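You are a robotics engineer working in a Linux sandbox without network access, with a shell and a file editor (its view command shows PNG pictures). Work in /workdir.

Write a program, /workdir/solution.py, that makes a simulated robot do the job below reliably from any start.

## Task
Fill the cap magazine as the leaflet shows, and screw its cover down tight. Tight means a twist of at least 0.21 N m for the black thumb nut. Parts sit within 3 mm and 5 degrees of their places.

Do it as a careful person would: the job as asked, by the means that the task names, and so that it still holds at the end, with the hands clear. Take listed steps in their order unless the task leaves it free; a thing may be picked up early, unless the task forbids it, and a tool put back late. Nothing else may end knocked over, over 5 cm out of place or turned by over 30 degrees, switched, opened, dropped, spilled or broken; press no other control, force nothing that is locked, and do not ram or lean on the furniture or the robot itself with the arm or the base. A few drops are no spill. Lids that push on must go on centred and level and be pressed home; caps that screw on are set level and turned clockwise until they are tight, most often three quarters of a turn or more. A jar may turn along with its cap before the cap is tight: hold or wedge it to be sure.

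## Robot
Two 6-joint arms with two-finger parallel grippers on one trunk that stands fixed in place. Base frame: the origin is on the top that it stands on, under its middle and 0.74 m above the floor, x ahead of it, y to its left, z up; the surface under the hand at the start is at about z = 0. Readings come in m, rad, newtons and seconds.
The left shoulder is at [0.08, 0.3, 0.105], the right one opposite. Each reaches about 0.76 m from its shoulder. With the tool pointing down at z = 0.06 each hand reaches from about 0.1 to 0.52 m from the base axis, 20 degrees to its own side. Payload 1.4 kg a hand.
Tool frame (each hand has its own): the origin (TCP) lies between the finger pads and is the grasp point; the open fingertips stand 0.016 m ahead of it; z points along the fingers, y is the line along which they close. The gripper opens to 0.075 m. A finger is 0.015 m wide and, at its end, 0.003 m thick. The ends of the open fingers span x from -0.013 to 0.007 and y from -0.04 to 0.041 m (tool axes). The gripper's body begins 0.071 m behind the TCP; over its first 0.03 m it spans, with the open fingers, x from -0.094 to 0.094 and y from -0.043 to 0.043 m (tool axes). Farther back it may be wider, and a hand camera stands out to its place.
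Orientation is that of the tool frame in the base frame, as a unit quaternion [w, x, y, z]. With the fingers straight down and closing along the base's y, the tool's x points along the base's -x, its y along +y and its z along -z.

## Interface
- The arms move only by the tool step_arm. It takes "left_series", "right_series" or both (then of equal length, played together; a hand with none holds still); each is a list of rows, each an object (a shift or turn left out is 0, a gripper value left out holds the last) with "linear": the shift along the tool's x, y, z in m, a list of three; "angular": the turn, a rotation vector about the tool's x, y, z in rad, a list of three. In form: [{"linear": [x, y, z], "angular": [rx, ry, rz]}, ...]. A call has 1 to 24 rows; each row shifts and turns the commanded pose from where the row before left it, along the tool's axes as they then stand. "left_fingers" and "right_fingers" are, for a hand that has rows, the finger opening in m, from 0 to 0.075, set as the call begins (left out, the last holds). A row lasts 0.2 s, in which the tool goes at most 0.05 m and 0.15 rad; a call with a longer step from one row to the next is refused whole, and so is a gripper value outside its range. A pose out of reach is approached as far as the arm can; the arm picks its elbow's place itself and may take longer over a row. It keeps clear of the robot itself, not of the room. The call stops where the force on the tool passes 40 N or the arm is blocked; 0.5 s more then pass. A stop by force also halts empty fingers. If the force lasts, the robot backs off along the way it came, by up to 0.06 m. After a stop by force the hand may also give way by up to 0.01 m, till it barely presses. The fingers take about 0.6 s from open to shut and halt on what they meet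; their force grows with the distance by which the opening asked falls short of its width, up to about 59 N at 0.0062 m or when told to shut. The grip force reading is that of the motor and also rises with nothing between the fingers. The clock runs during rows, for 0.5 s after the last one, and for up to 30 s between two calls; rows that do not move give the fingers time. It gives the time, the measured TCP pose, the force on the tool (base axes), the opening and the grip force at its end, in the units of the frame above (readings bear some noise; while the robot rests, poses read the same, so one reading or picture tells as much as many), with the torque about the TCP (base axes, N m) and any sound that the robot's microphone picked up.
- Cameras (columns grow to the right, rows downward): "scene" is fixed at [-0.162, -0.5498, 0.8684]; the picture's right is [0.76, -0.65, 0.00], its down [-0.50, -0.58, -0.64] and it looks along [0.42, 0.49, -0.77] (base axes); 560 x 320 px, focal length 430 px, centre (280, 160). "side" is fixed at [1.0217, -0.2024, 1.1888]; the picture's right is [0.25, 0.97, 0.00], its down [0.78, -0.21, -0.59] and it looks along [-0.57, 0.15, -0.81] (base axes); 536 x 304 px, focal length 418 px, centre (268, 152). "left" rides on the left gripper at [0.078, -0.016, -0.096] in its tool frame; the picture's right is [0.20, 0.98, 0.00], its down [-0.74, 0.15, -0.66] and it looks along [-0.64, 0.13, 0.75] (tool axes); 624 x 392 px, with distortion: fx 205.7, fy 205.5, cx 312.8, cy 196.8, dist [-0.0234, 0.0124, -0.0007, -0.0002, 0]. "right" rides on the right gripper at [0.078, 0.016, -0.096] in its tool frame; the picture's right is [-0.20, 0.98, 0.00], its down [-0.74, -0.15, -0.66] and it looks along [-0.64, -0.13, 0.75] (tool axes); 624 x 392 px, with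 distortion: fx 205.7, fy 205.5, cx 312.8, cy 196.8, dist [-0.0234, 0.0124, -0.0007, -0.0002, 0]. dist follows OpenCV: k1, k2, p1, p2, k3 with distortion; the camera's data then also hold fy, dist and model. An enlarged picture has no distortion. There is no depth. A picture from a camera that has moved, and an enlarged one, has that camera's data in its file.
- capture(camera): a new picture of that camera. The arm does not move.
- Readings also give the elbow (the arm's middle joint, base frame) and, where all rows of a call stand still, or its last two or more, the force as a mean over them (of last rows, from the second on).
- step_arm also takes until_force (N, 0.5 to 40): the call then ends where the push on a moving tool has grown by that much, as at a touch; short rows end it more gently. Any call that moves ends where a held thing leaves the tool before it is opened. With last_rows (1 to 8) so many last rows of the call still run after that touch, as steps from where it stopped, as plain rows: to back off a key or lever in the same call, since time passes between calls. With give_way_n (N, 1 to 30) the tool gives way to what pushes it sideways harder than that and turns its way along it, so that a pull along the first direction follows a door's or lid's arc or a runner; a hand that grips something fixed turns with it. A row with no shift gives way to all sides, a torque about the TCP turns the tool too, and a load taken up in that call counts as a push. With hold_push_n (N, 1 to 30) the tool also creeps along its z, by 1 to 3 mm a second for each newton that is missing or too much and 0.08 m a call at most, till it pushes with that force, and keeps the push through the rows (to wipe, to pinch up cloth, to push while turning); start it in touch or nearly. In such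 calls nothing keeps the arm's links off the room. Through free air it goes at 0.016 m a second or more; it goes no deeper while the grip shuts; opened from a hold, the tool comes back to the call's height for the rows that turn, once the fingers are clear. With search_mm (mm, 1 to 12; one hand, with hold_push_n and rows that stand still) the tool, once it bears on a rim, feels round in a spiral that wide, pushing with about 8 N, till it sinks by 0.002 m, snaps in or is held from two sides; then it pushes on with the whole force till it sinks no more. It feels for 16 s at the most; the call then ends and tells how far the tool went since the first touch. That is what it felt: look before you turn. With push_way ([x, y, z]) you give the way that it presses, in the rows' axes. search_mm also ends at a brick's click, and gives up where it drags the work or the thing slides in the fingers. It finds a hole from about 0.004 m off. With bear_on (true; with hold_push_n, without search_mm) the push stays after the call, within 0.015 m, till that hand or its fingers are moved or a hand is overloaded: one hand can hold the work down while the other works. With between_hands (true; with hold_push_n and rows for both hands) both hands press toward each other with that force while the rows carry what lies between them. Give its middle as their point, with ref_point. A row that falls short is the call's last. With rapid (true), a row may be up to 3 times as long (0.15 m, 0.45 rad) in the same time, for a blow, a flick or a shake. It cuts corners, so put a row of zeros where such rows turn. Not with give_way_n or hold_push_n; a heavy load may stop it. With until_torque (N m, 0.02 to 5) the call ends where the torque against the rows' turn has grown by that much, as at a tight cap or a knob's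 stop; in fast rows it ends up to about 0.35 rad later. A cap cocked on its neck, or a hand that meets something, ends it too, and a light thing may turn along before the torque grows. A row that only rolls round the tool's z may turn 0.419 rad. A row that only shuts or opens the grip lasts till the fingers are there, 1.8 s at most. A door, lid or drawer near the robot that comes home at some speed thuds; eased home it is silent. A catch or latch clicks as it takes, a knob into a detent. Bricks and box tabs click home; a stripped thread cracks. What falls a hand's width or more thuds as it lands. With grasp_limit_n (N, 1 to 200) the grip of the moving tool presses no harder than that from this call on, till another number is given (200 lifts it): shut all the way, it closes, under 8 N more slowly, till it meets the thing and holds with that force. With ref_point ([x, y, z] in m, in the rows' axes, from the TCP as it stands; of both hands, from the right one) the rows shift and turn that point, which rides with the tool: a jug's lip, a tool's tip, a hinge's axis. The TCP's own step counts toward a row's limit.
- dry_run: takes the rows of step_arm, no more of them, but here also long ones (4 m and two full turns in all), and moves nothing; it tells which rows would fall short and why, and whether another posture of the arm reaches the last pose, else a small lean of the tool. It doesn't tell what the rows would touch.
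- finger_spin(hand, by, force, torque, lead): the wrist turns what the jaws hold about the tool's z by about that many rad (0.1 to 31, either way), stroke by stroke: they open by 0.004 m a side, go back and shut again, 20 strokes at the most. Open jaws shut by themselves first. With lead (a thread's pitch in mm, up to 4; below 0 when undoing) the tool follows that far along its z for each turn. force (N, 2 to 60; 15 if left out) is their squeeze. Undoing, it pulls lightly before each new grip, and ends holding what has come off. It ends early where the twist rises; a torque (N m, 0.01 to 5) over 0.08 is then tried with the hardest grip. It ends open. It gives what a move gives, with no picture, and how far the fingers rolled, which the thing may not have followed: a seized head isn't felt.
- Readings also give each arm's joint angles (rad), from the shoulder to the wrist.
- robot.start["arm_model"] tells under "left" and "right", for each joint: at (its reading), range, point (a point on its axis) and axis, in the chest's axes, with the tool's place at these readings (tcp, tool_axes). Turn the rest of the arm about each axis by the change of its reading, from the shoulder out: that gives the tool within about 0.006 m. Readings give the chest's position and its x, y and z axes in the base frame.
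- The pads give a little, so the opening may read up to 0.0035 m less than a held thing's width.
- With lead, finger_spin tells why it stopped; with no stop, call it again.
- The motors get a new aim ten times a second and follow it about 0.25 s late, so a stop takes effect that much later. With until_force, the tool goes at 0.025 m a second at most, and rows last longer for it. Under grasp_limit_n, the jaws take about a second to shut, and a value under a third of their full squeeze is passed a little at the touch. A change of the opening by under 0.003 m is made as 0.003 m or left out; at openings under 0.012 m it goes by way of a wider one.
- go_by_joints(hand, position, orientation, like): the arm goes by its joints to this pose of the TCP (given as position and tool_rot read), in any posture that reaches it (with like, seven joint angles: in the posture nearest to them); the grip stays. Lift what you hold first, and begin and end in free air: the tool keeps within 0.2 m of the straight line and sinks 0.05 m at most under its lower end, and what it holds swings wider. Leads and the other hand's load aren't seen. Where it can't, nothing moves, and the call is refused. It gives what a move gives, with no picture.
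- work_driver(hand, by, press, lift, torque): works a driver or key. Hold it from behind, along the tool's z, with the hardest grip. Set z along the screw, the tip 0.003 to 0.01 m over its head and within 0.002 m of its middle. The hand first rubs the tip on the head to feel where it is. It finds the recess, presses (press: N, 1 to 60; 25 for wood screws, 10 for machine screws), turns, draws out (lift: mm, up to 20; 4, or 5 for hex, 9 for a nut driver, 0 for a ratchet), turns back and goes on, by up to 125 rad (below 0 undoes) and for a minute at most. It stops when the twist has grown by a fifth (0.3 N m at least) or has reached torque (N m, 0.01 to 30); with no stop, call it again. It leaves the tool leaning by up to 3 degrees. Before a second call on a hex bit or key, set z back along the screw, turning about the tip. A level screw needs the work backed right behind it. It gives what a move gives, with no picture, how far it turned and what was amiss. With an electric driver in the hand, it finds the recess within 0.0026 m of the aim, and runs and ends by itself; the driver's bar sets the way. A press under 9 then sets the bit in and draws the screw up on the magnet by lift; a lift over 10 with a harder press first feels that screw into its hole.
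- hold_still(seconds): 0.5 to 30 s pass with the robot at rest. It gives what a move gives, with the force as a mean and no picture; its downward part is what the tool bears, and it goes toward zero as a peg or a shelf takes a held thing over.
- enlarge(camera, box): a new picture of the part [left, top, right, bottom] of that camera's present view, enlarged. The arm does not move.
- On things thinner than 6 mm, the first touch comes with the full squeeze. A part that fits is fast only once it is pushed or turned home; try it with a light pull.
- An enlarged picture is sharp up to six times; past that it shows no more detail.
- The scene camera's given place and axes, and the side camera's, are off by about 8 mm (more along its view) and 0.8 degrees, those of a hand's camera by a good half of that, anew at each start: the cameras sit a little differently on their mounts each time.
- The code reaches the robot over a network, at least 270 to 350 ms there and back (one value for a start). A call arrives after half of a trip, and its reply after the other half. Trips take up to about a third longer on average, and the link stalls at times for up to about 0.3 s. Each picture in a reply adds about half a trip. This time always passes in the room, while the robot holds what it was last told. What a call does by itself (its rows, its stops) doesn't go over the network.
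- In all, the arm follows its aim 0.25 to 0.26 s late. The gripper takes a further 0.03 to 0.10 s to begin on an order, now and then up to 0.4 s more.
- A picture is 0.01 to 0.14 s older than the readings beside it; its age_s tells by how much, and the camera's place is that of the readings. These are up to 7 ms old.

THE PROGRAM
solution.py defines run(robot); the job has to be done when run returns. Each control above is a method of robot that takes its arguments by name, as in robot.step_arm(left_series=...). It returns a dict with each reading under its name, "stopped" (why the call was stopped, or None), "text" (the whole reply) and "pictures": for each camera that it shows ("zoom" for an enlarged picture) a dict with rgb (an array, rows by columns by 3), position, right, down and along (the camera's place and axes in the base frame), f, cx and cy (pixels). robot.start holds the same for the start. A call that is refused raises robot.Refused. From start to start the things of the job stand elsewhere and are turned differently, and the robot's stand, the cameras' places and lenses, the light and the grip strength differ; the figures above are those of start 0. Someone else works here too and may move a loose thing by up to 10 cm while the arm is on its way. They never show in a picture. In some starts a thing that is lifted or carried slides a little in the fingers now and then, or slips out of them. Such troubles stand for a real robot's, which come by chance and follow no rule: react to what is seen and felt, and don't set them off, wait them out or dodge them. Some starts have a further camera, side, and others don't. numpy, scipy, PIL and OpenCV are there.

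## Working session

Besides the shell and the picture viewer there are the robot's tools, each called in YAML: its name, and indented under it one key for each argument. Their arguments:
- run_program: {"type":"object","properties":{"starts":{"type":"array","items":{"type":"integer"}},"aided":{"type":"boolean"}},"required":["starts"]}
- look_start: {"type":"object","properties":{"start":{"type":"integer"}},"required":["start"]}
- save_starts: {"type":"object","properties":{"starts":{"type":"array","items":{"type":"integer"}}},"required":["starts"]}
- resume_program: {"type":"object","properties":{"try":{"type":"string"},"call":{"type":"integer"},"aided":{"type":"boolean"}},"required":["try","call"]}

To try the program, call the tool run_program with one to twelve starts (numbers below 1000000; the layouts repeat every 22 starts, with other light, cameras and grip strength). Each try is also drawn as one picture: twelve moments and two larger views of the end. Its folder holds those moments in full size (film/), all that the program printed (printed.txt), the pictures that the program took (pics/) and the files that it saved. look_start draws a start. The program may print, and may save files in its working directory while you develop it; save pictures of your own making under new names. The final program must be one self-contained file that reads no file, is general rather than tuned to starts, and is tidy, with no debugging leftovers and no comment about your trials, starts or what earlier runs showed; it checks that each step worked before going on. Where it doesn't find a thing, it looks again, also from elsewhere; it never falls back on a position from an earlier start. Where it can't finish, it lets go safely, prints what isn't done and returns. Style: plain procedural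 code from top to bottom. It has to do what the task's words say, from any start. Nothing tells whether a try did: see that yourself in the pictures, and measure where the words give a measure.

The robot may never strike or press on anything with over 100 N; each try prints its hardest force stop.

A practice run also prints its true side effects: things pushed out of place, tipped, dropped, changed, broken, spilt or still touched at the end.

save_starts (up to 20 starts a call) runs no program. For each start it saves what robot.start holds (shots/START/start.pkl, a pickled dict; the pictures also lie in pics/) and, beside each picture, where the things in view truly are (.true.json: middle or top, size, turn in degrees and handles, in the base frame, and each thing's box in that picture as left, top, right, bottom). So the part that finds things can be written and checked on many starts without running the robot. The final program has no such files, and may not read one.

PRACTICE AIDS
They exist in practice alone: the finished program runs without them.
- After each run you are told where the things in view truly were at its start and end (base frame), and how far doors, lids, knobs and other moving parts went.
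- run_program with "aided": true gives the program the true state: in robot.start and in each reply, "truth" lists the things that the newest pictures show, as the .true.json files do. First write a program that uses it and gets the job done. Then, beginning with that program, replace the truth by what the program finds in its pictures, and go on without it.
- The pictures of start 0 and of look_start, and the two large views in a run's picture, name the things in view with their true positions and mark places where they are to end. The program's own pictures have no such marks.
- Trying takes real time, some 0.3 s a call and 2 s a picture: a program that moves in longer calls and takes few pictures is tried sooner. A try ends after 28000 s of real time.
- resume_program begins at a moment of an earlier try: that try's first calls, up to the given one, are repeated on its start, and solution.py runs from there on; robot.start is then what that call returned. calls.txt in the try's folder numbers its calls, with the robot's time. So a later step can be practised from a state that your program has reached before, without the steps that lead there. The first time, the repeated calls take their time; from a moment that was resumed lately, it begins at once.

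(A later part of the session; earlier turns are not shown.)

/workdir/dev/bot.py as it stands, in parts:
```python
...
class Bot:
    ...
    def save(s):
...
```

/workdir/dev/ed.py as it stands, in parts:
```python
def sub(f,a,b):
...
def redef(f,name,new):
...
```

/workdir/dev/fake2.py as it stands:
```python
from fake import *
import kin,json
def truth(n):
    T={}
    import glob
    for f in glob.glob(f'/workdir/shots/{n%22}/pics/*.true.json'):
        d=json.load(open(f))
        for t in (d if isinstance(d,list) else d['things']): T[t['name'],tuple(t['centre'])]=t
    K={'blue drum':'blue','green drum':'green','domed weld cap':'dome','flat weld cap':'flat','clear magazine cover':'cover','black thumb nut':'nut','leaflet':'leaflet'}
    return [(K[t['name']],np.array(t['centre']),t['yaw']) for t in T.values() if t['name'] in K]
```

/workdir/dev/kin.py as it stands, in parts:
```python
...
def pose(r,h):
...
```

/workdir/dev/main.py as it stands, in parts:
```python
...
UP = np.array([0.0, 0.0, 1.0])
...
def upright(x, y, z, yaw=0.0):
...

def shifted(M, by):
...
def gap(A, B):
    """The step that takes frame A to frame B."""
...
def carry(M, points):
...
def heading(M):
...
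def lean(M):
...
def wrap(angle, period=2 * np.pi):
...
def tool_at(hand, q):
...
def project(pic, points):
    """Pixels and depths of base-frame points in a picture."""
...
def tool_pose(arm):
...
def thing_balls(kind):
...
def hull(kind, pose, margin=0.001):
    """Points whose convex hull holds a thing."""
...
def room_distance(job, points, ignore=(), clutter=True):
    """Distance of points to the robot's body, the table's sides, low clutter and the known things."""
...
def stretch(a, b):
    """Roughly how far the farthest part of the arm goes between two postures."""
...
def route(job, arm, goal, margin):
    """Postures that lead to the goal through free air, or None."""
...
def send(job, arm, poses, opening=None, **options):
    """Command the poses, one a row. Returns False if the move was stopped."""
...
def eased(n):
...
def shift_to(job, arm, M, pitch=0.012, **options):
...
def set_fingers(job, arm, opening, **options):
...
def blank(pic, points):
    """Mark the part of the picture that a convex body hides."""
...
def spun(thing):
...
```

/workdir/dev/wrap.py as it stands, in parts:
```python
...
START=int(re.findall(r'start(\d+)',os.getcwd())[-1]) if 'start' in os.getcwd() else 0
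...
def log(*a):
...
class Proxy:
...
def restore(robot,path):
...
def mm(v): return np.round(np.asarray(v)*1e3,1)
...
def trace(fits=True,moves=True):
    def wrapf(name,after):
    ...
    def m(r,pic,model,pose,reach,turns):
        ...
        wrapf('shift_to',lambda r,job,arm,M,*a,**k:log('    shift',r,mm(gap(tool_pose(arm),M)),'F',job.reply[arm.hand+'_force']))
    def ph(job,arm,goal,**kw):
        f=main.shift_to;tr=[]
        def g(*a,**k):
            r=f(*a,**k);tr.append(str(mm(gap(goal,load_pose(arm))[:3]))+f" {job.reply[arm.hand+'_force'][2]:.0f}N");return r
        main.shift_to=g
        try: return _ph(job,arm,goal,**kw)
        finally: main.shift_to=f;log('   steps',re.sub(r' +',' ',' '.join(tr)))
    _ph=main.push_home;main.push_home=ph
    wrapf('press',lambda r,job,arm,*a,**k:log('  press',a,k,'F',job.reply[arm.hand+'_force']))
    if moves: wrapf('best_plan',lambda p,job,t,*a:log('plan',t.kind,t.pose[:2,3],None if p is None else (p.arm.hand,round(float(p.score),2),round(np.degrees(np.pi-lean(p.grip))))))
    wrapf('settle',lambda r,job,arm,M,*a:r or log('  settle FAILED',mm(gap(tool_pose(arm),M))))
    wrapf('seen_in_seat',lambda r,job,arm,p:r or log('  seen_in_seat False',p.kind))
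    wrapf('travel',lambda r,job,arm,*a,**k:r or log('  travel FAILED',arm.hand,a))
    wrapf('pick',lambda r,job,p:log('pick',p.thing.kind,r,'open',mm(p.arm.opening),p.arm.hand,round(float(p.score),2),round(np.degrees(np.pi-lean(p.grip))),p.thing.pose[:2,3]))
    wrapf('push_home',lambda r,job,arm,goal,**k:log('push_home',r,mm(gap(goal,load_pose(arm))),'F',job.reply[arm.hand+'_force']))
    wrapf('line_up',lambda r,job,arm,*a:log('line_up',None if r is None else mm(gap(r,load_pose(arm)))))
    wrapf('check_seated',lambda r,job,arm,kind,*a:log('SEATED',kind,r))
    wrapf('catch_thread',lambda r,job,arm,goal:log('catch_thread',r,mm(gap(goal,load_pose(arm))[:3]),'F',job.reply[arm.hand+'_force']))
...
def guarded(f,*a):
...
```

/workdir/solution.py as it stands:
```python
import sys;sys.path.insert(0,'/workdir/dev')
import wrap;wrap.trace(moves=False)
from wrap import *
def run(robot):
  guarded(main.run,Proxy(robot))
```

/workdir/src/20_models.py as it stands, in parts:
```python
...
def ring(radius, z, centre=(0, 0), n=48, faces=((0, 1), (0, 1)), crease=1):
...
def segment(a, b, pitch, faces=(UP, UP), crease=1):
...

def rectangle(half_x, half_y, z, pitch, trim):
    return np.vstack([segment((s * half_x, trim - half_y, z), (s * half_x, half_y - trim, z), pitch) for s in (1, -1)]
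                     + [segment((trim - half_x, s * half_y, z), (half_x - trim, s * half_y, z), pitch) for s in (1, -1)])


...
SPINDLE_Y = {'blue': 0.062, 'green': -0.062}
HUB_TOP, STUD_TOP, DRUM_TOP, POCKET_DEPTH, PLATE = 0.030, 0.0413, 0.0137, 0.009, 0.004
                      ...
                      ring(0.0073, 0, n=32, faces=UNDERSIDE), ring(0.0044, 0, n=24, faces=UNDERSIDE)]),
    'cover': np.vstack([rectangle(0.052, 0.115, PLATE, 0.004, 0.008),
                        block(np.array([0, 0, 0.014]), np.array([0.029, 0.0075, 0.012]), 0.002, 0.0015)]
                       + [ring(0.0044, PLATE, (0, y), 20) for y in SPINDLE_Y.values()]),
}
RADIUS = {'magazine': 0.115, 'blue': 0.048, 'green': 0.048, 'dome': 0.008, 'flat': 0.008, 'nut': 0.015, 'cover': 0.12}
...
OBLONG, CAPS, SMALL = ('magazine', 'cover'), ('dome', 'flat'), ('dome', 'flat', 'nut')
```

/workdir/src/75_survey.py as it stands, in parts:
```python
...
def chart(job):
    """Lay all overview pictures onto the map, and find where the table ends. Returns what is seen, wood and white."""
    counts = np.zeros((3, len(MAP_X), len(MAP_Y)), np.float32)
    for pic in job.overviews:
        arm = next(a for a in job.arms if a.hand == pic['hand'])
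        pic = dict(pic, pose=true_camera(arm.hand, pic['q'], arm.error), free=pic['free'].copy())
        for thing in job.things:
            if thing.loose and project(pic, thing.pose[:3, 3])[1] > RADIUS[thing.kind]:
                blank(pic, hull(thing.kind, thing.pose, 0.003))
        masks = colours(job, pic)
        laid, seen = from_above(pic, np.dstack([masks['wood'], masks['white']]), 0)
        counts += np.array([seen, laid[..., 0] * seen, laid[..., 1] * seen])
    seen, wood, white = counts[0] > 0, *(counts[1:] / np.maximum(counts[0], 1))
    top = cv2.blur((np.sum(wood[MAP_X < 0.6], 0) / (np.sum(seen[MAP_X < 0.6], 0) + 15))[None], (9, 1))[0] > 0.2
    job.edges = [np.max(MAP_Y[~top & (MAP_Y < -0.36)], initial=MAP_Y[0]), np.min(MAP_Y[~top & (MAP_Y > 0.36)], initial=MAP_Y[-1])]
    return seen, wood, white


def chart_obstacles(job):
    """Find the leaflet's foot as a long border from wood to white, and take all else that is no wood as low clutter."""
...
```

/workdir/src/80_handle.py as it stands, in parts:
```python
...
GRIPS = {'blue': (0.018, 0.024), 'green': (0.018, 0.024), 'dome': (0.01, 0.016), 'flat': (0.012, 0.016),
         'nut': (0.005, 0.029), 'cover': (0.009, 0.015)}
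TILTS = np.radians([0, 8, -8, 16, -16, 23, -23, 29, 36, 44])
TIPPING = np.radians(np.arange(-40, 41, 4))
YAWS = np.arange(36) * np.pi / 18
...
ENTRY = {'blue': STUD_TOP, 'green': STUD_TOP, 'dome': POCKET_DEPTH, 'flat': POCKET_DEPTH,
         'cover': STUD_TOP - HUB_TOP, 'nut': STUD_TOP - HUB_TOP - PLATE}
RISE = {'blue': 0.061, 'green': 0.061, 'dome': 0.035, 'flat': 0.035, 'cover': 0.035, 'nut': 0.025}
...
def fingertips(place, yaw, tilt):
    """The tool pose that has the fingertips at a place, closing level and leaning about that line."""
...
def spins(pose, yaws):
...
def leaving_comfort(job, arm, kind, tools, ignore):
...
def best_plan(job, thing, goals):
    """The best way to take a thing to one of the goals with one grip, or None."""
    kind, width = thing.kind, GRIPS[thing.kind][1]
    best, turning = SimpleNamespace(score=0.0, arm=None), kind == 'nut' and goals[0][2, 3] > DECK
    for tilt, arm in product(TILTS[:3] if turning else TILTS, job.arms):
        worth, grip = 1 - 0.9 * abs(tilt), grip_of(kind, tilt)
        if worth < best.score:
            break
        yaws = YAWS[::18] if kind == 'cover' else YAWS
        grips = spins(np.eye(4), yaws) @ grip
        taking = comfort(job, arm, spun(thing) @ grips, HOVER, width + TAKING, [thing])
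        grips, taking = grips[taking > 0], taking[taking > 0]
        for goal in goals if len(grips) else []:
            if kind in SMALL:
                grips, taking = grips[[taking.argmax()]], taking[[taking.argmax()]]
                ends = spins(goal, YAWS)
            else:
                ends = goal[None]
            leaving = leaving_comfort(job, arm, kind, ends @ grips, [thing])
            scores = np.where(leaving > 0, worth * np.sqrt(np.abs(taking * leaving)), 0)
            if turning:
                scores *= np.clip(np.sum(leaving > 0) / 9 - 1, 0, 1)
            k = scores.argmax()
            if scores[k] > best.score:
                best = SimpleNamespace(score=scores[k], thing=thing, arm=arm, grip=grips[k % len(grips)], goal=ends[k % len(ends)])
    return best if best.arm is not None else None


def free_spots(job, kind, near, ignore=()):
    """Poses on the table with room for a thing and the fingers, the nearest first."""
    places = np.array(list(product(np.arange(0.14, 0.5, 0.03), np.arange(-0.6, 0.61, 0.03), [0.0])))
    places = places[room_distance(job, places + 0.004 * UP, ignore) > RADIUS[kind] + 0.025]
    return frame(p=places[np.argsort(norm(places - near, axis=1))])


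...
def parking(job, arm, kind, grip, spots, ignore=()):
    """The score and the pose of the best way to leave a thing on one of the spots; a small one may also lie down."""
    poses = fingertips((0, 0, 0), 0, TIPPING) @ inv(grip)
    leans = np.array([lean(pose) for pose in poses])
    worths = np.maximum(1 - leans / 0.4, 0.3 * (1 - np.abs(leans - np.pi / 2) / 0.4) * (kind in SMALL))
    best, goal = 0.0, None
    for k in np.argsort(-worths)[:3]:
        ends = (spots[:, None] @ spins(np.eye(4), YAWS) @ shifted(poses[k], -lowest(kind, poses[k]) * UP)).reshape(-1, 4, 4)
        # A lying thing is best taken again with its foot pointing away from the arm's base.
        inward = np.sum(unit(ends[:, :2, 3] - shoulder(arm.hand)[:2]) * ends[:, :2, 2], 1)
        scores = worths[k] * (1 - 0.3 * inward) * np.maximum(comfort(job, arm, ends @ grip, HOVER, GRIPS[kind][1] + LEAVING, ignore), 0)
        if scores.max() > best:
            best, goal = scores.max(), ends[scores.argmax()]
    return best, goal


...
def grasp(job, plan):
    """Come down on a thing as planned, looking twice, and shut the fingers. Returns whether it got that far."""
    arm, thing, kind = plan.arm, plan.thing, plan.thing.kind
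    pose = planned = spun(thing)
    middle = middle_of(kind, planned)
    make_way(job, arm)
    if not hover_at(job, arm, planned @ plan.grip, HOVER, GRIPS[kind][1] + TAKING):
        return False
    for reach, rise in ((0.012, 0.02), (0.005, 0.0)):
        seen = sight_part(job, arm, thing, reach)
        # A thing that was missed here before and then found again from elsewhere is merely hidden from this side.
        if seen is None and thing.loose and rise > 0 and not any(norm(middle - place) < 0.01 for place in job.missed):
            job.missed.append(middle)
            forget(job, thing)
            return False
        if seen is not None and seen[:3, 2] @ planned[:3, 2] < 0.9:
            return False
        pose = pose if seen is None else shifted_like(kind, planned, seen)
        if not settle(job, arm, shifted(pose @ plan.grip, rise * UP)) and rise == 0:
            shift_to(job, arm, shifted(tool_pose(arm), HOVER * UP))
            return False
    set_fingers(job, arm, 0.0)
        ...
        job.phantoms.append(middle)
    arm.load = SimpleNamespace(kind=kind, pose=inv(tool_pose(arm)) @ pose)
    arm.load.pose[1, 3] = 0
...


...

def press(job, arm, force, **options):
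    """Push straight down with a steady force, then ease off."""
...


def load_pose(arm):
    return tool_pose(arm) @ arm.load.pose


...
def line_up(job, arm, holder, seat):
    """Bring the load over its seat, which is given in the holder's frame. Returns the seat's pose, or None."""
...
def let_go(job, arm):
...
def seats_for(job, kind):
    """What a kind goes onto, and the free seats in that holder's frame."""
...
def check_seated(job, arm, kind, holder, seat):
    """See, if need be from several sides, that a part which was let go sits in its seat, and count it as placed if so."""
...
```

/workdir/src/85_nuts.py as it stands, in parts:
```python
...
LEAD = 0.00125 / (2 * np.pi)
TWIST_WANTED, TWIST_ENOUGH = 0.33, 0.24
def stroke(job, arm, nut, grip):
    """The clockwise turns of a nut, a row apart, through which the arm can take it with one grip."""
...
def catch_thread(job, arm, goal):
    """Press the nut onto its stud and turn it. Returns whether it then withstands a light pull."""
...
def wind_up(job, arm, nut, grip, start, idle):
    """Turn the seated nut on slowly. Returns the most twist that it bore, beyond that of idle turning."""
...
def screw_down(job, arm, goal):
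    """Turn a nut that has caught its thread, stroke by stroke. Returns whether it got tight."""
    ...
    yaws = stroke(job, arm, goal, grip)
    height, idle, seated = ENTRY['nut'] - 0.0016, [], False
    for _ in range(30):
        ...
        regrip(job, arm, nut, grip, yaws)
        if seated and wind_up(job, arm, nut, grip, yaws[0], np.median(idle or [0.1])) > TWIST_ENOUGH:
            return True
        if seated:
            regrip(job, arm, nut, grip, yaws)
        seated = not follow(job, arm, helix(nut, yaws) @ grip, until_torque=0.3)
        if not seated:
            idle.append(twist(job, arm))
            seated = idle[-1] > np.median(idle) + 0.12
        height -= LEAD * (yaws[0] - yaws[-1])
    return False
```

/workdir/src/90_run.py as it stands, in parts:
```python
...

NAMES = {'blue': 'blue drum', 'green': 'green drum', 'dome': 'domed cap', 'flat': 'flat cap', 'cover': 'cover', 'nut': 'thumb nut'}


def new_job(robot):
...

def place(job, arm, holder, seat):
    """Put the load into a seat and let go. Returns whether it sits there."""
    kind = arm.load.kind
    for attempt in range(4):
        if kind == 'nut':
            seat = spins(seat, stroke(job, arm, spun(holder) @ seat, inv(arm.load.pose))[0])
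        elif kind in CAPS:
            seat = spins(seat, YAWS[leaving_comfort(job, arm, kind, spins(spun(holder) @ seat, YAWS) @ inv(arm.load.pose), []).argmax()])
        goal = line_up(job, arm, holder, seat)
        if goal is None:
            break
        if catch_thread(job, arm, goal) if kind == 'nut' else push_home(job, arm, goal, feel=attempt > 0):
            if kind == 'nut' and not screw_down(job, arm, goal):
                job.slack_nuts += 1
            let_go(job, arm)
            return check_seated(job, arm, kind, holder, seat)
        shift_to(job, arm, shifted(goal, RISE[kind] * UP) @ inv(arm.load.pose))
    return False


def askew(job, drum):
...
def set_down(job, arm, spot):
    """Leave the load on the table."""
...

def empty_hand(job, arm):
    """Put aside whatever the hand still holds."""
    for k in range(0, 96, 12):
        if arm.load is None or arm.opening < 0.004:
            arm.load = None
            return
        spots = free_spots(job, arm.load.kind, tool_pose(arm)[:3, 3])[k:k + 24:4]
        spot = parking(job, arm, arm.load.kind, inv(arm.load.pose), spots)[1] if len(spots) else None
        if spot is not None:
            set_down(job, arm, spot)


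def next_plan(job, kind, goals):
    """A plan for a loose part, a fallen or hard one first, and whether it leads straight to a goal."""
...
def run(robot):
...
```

```bash
cd /workdir && python3 - <<'E'
import sys;sys.path.insert(0,'dev')
from ed import *
redef('20_models.py','rectangle','''
def rectangle(half_x, half_y, z, face, crease):
    """The four edges of a plate's upper or lower face, without their round corners."""
    a, b = half_x - 0.008, half_y - 0.008
    return np.vstack([segment((s * half_x, -b, z), (s * half_x, b, z), 0.004, (face, (s, 0, 0)), crease) for s in (1, -1)]
                     + [segment((-a, s * half_y, z), (a, s * half_y, z), 0.004, (face, (0, s, 0)), crease) for s in (1, -1)])
''')
sub('20_models.py',"""    'cover': np.vstack([rectangle(0.052, 0.115, PLATE, 0.004, 0.008),
""","""    'cover': np.vstack([rectangle(0.0518, 0.1148, 0.0002, -UP, 0), rectangle(0.0518, 0.1148, 0.0038, UP, 1),
""")
sub('20_models.py',"""                       + [ring(0.0044, PLATE, (0, y), 20) for y in SPINDLE_Y.values()]),""",
"""                       + [ring(0.0045, z, (0, y), 20, ((0, up), (-1, 0)), 0)
                          for y in SPINDLE_Y.values() for z, up in ((0.0002, -1), (0.0038, 1))]),""")
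sub('75_survey.py',"""            if thing.loose and project(pic, thing.pose[:3, 3])[1] > RADIUS[thing.kind]:
                blank(pic, hull(thing.kind, thing.pose, 0.003))
""","""            if thing.kind != 'leaflet' and project(pic, thing.pose[:3, 3])[1] > min(RADIUS[thing.kind], 0.08):
                body = hull(thing.kind, thing.pose, 0.003)
                blank(pic, np.vstack([body, body * (1, 1, 0)]))
""")
H='80_handle.py'
sub(H,"""TILTS = np.radians([0, 8, -8, 16, -16, 23, -23, 29, 36, 44])
""","""# Ways to grip, the most worthy first: how far the hand leans, and how far it keeps back from a wall beside the thing.
TILTS = np.radians([0, 8, -8, 16, -16, 23, -23, 29, -29, 36, -36, 44, -44])
STYLES = sorted(((1 - 0.9 * abs(tilt)) * (1 - 200 * back), tilt, back) for tilt in TILTS for back in (0, 0.003))[::-1]
""")
redef(H,'grip_of','''
def grip_of(kind, tilt, back=0.0):
    """The tool's pose in the frame of the thing that it holds."""
    return fingertips((back, 0, GRIPS[kind][0] + 0.006 * np.sin(abs(tilt))), 0, tilt)
''')
sub(H,"""    for tilt, arm in product(TILTS[:3] if turning else TILTS, job.arms):
        worth, grip = 1 - 0.9 * abs(tilt), grip_of(kind, tilt)
        if worth < best.score:
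            break
        yaws = YAWS[::18] if kind == 'cover' else YAWS
        grips = spins(np.eye(4), yaws) @ grip
""","""    for (worth, tilt, back), arm in product(STYLES, job.arms):
        if worth < best.score or (back and (turning or kind not in SMALL)) or (turning and abs(tilt) > TILTS[1]):
            continue
        grips = spins(np.eye(4), YAWS[::18] if kind == 'cover' else YAWS) @ grip_of(kind, tilt, back)
""")
sub(H,"room_distance(job, places + 0.004 * UP, ignore) > RADIUS[kind] + 0.025]","room_distance(job, places + 0.004 * UP, ignore) > min(RADIUS[kind], 0.05) + 0.025]")
sub(H,"""        if scores.max() > best:
            best, goal = scores.max(), ends[scores.argmax()]
    return best, goal""","""        scores *= room_distance(job, carry(ends, thing_balls(kind)[:, :3]), ignore).min(1) > 0.008
        if scores.max() > best:
            best, goal = scores.max(), ends[scores.argmax()]
    return best, goal""")
sub(H,"arm.load = SimpleNamespace(kind=kind, pose=inv(tool_pose(arm)) @ pose)","arm.load = SimpleNamespace(kind=kind, pose=inv(tool_pose(arm)) @ pose, origin=upright(*pose[:2, 3], 0, heading(pose)))")
s=open('src/'+H).read();a=s.index('def press(');b=s.index('def load_pose(');open('src/'+H,'w').write(s[:a]+s[b:])
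redef(H,'push_home','''
def push_home(job, arm, goal):
    """Lower the load into its seat, keeping it centred until it enters. Returns whether it went home."""
    entry, inside = ENTRY[arm.load.kind], 0.006 if arm.load.kind in CAPS else 0.0035
    for _ in range(16):
        off = gap(goal, load_pose(arm))[:3]
        above = off[2] > entry + 0.0025
        step = 0.003 if above else np.clip(off[2] + 0.003, 0.005, 0.008)
        aside = off[:2] * (off[2] > entry - 0.001)
        shift_to(job, arm, shifted(tool_pose(arm), (*-aside, -step)), 0.004)
        height = load_pose(arm)[2, 3] - goal[2, 3]
        if height < -0.002 or (off[2] - height < 0.3 * step and not above):
            return height < inside
    return False
''')
R='90_run.py'
redef(R,'place','''
def place(job, arm, holder, seat):
    """Put the load into a seat and let go; if it bears on the rim, try again a little aside. Returns whether it sits there."""
    kind = arm.load.kind
    for aside in FEELING:
        if kind == 'nut':
            seat = spins(seat, stroke(job, arm, spun(holder) @ seat, inv(arm.load.pose))[0])
        elif kind in CAPS:
            seat = spins(seat, YAWS[leaving_comfort(job, arm, kind, spins(spun(holder) @ seat, YAWS) @ inv(arm.load.pose), []).argmax()])
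        goal = line_up(job, arm, holder, shifted(seat, aside))
        if goal is None:
            break
        if catch_thread(job, arm, goal) if kind == 'nut' else push_home(job, arm, goal):
            if kind == 'nut' and not screw_down(job, arm, goal):
                job.slack_nuts += 1
            let_go(job, arm)
            return check_seated(job, arm, kind, holder, seat)
        shift_to(job, arm, shifted(goal, RISE[kind] * UP) @ inv(arm.load.pose))
    return False
''')
sub(R,"'nut': 'thumb nut'}\n","'nut': 'thumb nut'}\nFEELING = np.vstack([np.zeros((2, 3)), ring(0.0013, 0, n=6)[[3, 0, 2, 5, 4, 1], :3]])\n")
redef(R,'empty_hand','''
def empty_hand(job, arm):
    """Put aside whatever the hand still holds, if need be where it came from."""
    for k in range(0, 96, 12):
        if arm.load is None or arm.opening < 0.009:
            arm.load = None
            return
        spots = np.concatenate([free_spots(job, arm.load.kind, tool_pose(arm)[:3, 3])[k:k + 24:4], [arm.load.origin]])
        spot = parking(job, arm, arm.load.kind, inv(arm.load.pose), spots)[1]
        set_down(job, arm, arm.load.origin if spot is None else spot)
''')
N='85_nuts.py'
sub(N,"""    height, idle, seated = ENTRY['nut'] - 0.0016, [], False""","""    height, idle, borne, seated = ENTRY['nut'] - 0.0016, [], [], False""")
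sub(N,"""        if seated and wind_up(job, arm, nut, grip, yaws[0], np.median(idle or [0.1])) > TWIST_ENOUGH:
            return True
        if seated:
""","""        if seated:
            borne.append(wind_up(job, arm, nut, grip, yaws[0], np.median(idle or [0.1])))
            if borne[-1] > TWIST_WANTED or np.sum(np.array(borne) > TWIST_ENOUGH) > 2:
                return True
""")
sub(N,"""        height -= LEAD * (yaws[0] - yaws[-1])
    return False""","""        height -= LEAD * (yaws[0] - yaws[-1])
    return max(borne, default=0) > TWIST_ENOUGH""")
sub('../dev/wrap.py',"    wrapf('press',lambda r,job,arm,*a,**k:log('  press',a,k,'F',job.reply[arm.hand+'_force']))\n","")
E
python3 dev/build.py; cat > /tmp/t8.py <<'E'
import sys;sys.path.insert(0,'/workdir/dev')
from wrap import *
import time
print(fingertips((0,0,0),0,0)[:3,0])
for run,kind in(('029_start16','flat'),('029_start12','dome')):
    job=restore(None,f'/workdir/runs/{run}/ck_fail.pkl');job.overviews=restore(None,f'/workdir/runs/{run}/ck_survey.pkl').overviews
    keep=job.things;job.things=restore(None,f'/workdir/runs/{run}/ck_survey.pkl').things;old=job.clutter.copy();chart_obstacles(job);job.things=keep
    holder,seats=seats_for(job,kind);t0=time.time();p,direct=next_plan(job,kind,spun(holder)@seats)
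    print(run,direct,p and (p.arm.hand,round(p.score,2),round(np.degrees(np.pi-lean(p.grip))),mm(carry(p.grip,[(0,0,.0155)])),p.goal[:3,3]),round(time.time()-t0,1))
    vis.save(np.dstack([(old==0)*255,(job.clutter==0)*255,(job.clutter==0)*255]).astype(np.uint8)[:,150:800],f'/tmp/c{run[-2:]}.png')
vis.save(np.hstack([cv2.imread('/tmp/c16.png'),cv2.imread('/tmp/c12.png')])[...,::-1],'/tmp/m.png')
E
OMP_NUM_THREADS=1 timeout 500 python3 /tmp/t8.py
```

```text
[-1.  0.  0.]
029_start16 True ('left', np.float64(0.2), 0, array([[ 3.,  0., 12.]]), array([0.325, 0.063, 0.035])) 0.3
029_start12 True ('left', np.float64(0.19), 36, array([[ 0. ,  0. , 13.5]]), array([0.271, 0.031, 0.035])) 0.2
```

View /tmp/m.png

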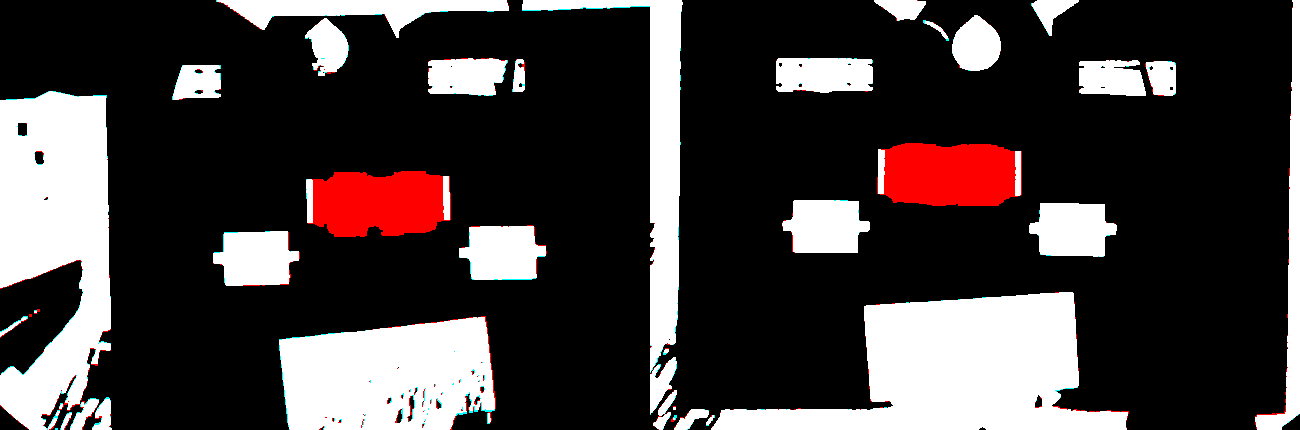

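```bash
cd /workdir && cat > dev/drops.py <<'E'
import sys;sys.path.insert(0,'/workdir/dev')
import wrap;wrap.trace(moves=False)
from wrap import *
rng=np.random.default_rng(START);_travel=main.travel;count=[0]
def travel(job,arm,goal,*a,**k):
    if arm.load is None or hasattr(arm.load,'tried') or count[0]>=5: return _travel(job,arm,goal,*a,**k)
    arm.load.tried=True
    corners=route(job,arm,goal,0.015)
    if corners is None or rng.random()>.3: return _travel(job,arm,goal,*a,**k)
    Q=np.vstack([a+np.outer(eased(int(stretch(a,b)/.03)+2),b-a) for a,b in zip(corners,corners[1:])]);poses=list(tool_at(arm.hand,Q))
    send(job,arm,poses[:1+int(rng.random()**1.5*len(poses))]);count[0]+=1
    log('INJECT False',arm.load.kind,load_pose(arm)[:3,3]);set_fingers(job,arm,arm.opening+.015);set_fingers(job,arm,0.)
    return False
if START>=1000: main.travel=travel;main.screw_down_real=main.screw_down
def run(robot):
  guarded(main.run,Proxy(robot))
E
cp dev/drops.py solution.py; python3 -c "print([ (s,s%22) for s in (23,34,38,1012,1014,1015,1017,1019,1021,1025,1030,1033)])"
```

```text
[(23, 1), (34, 12), (38, 16), (1012, 0), (1014, 2), (1015, 3), (1017, 5), (1019, 7), (1021, 9), (1025, 13), (1030, 18), (1033, 21)]
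```

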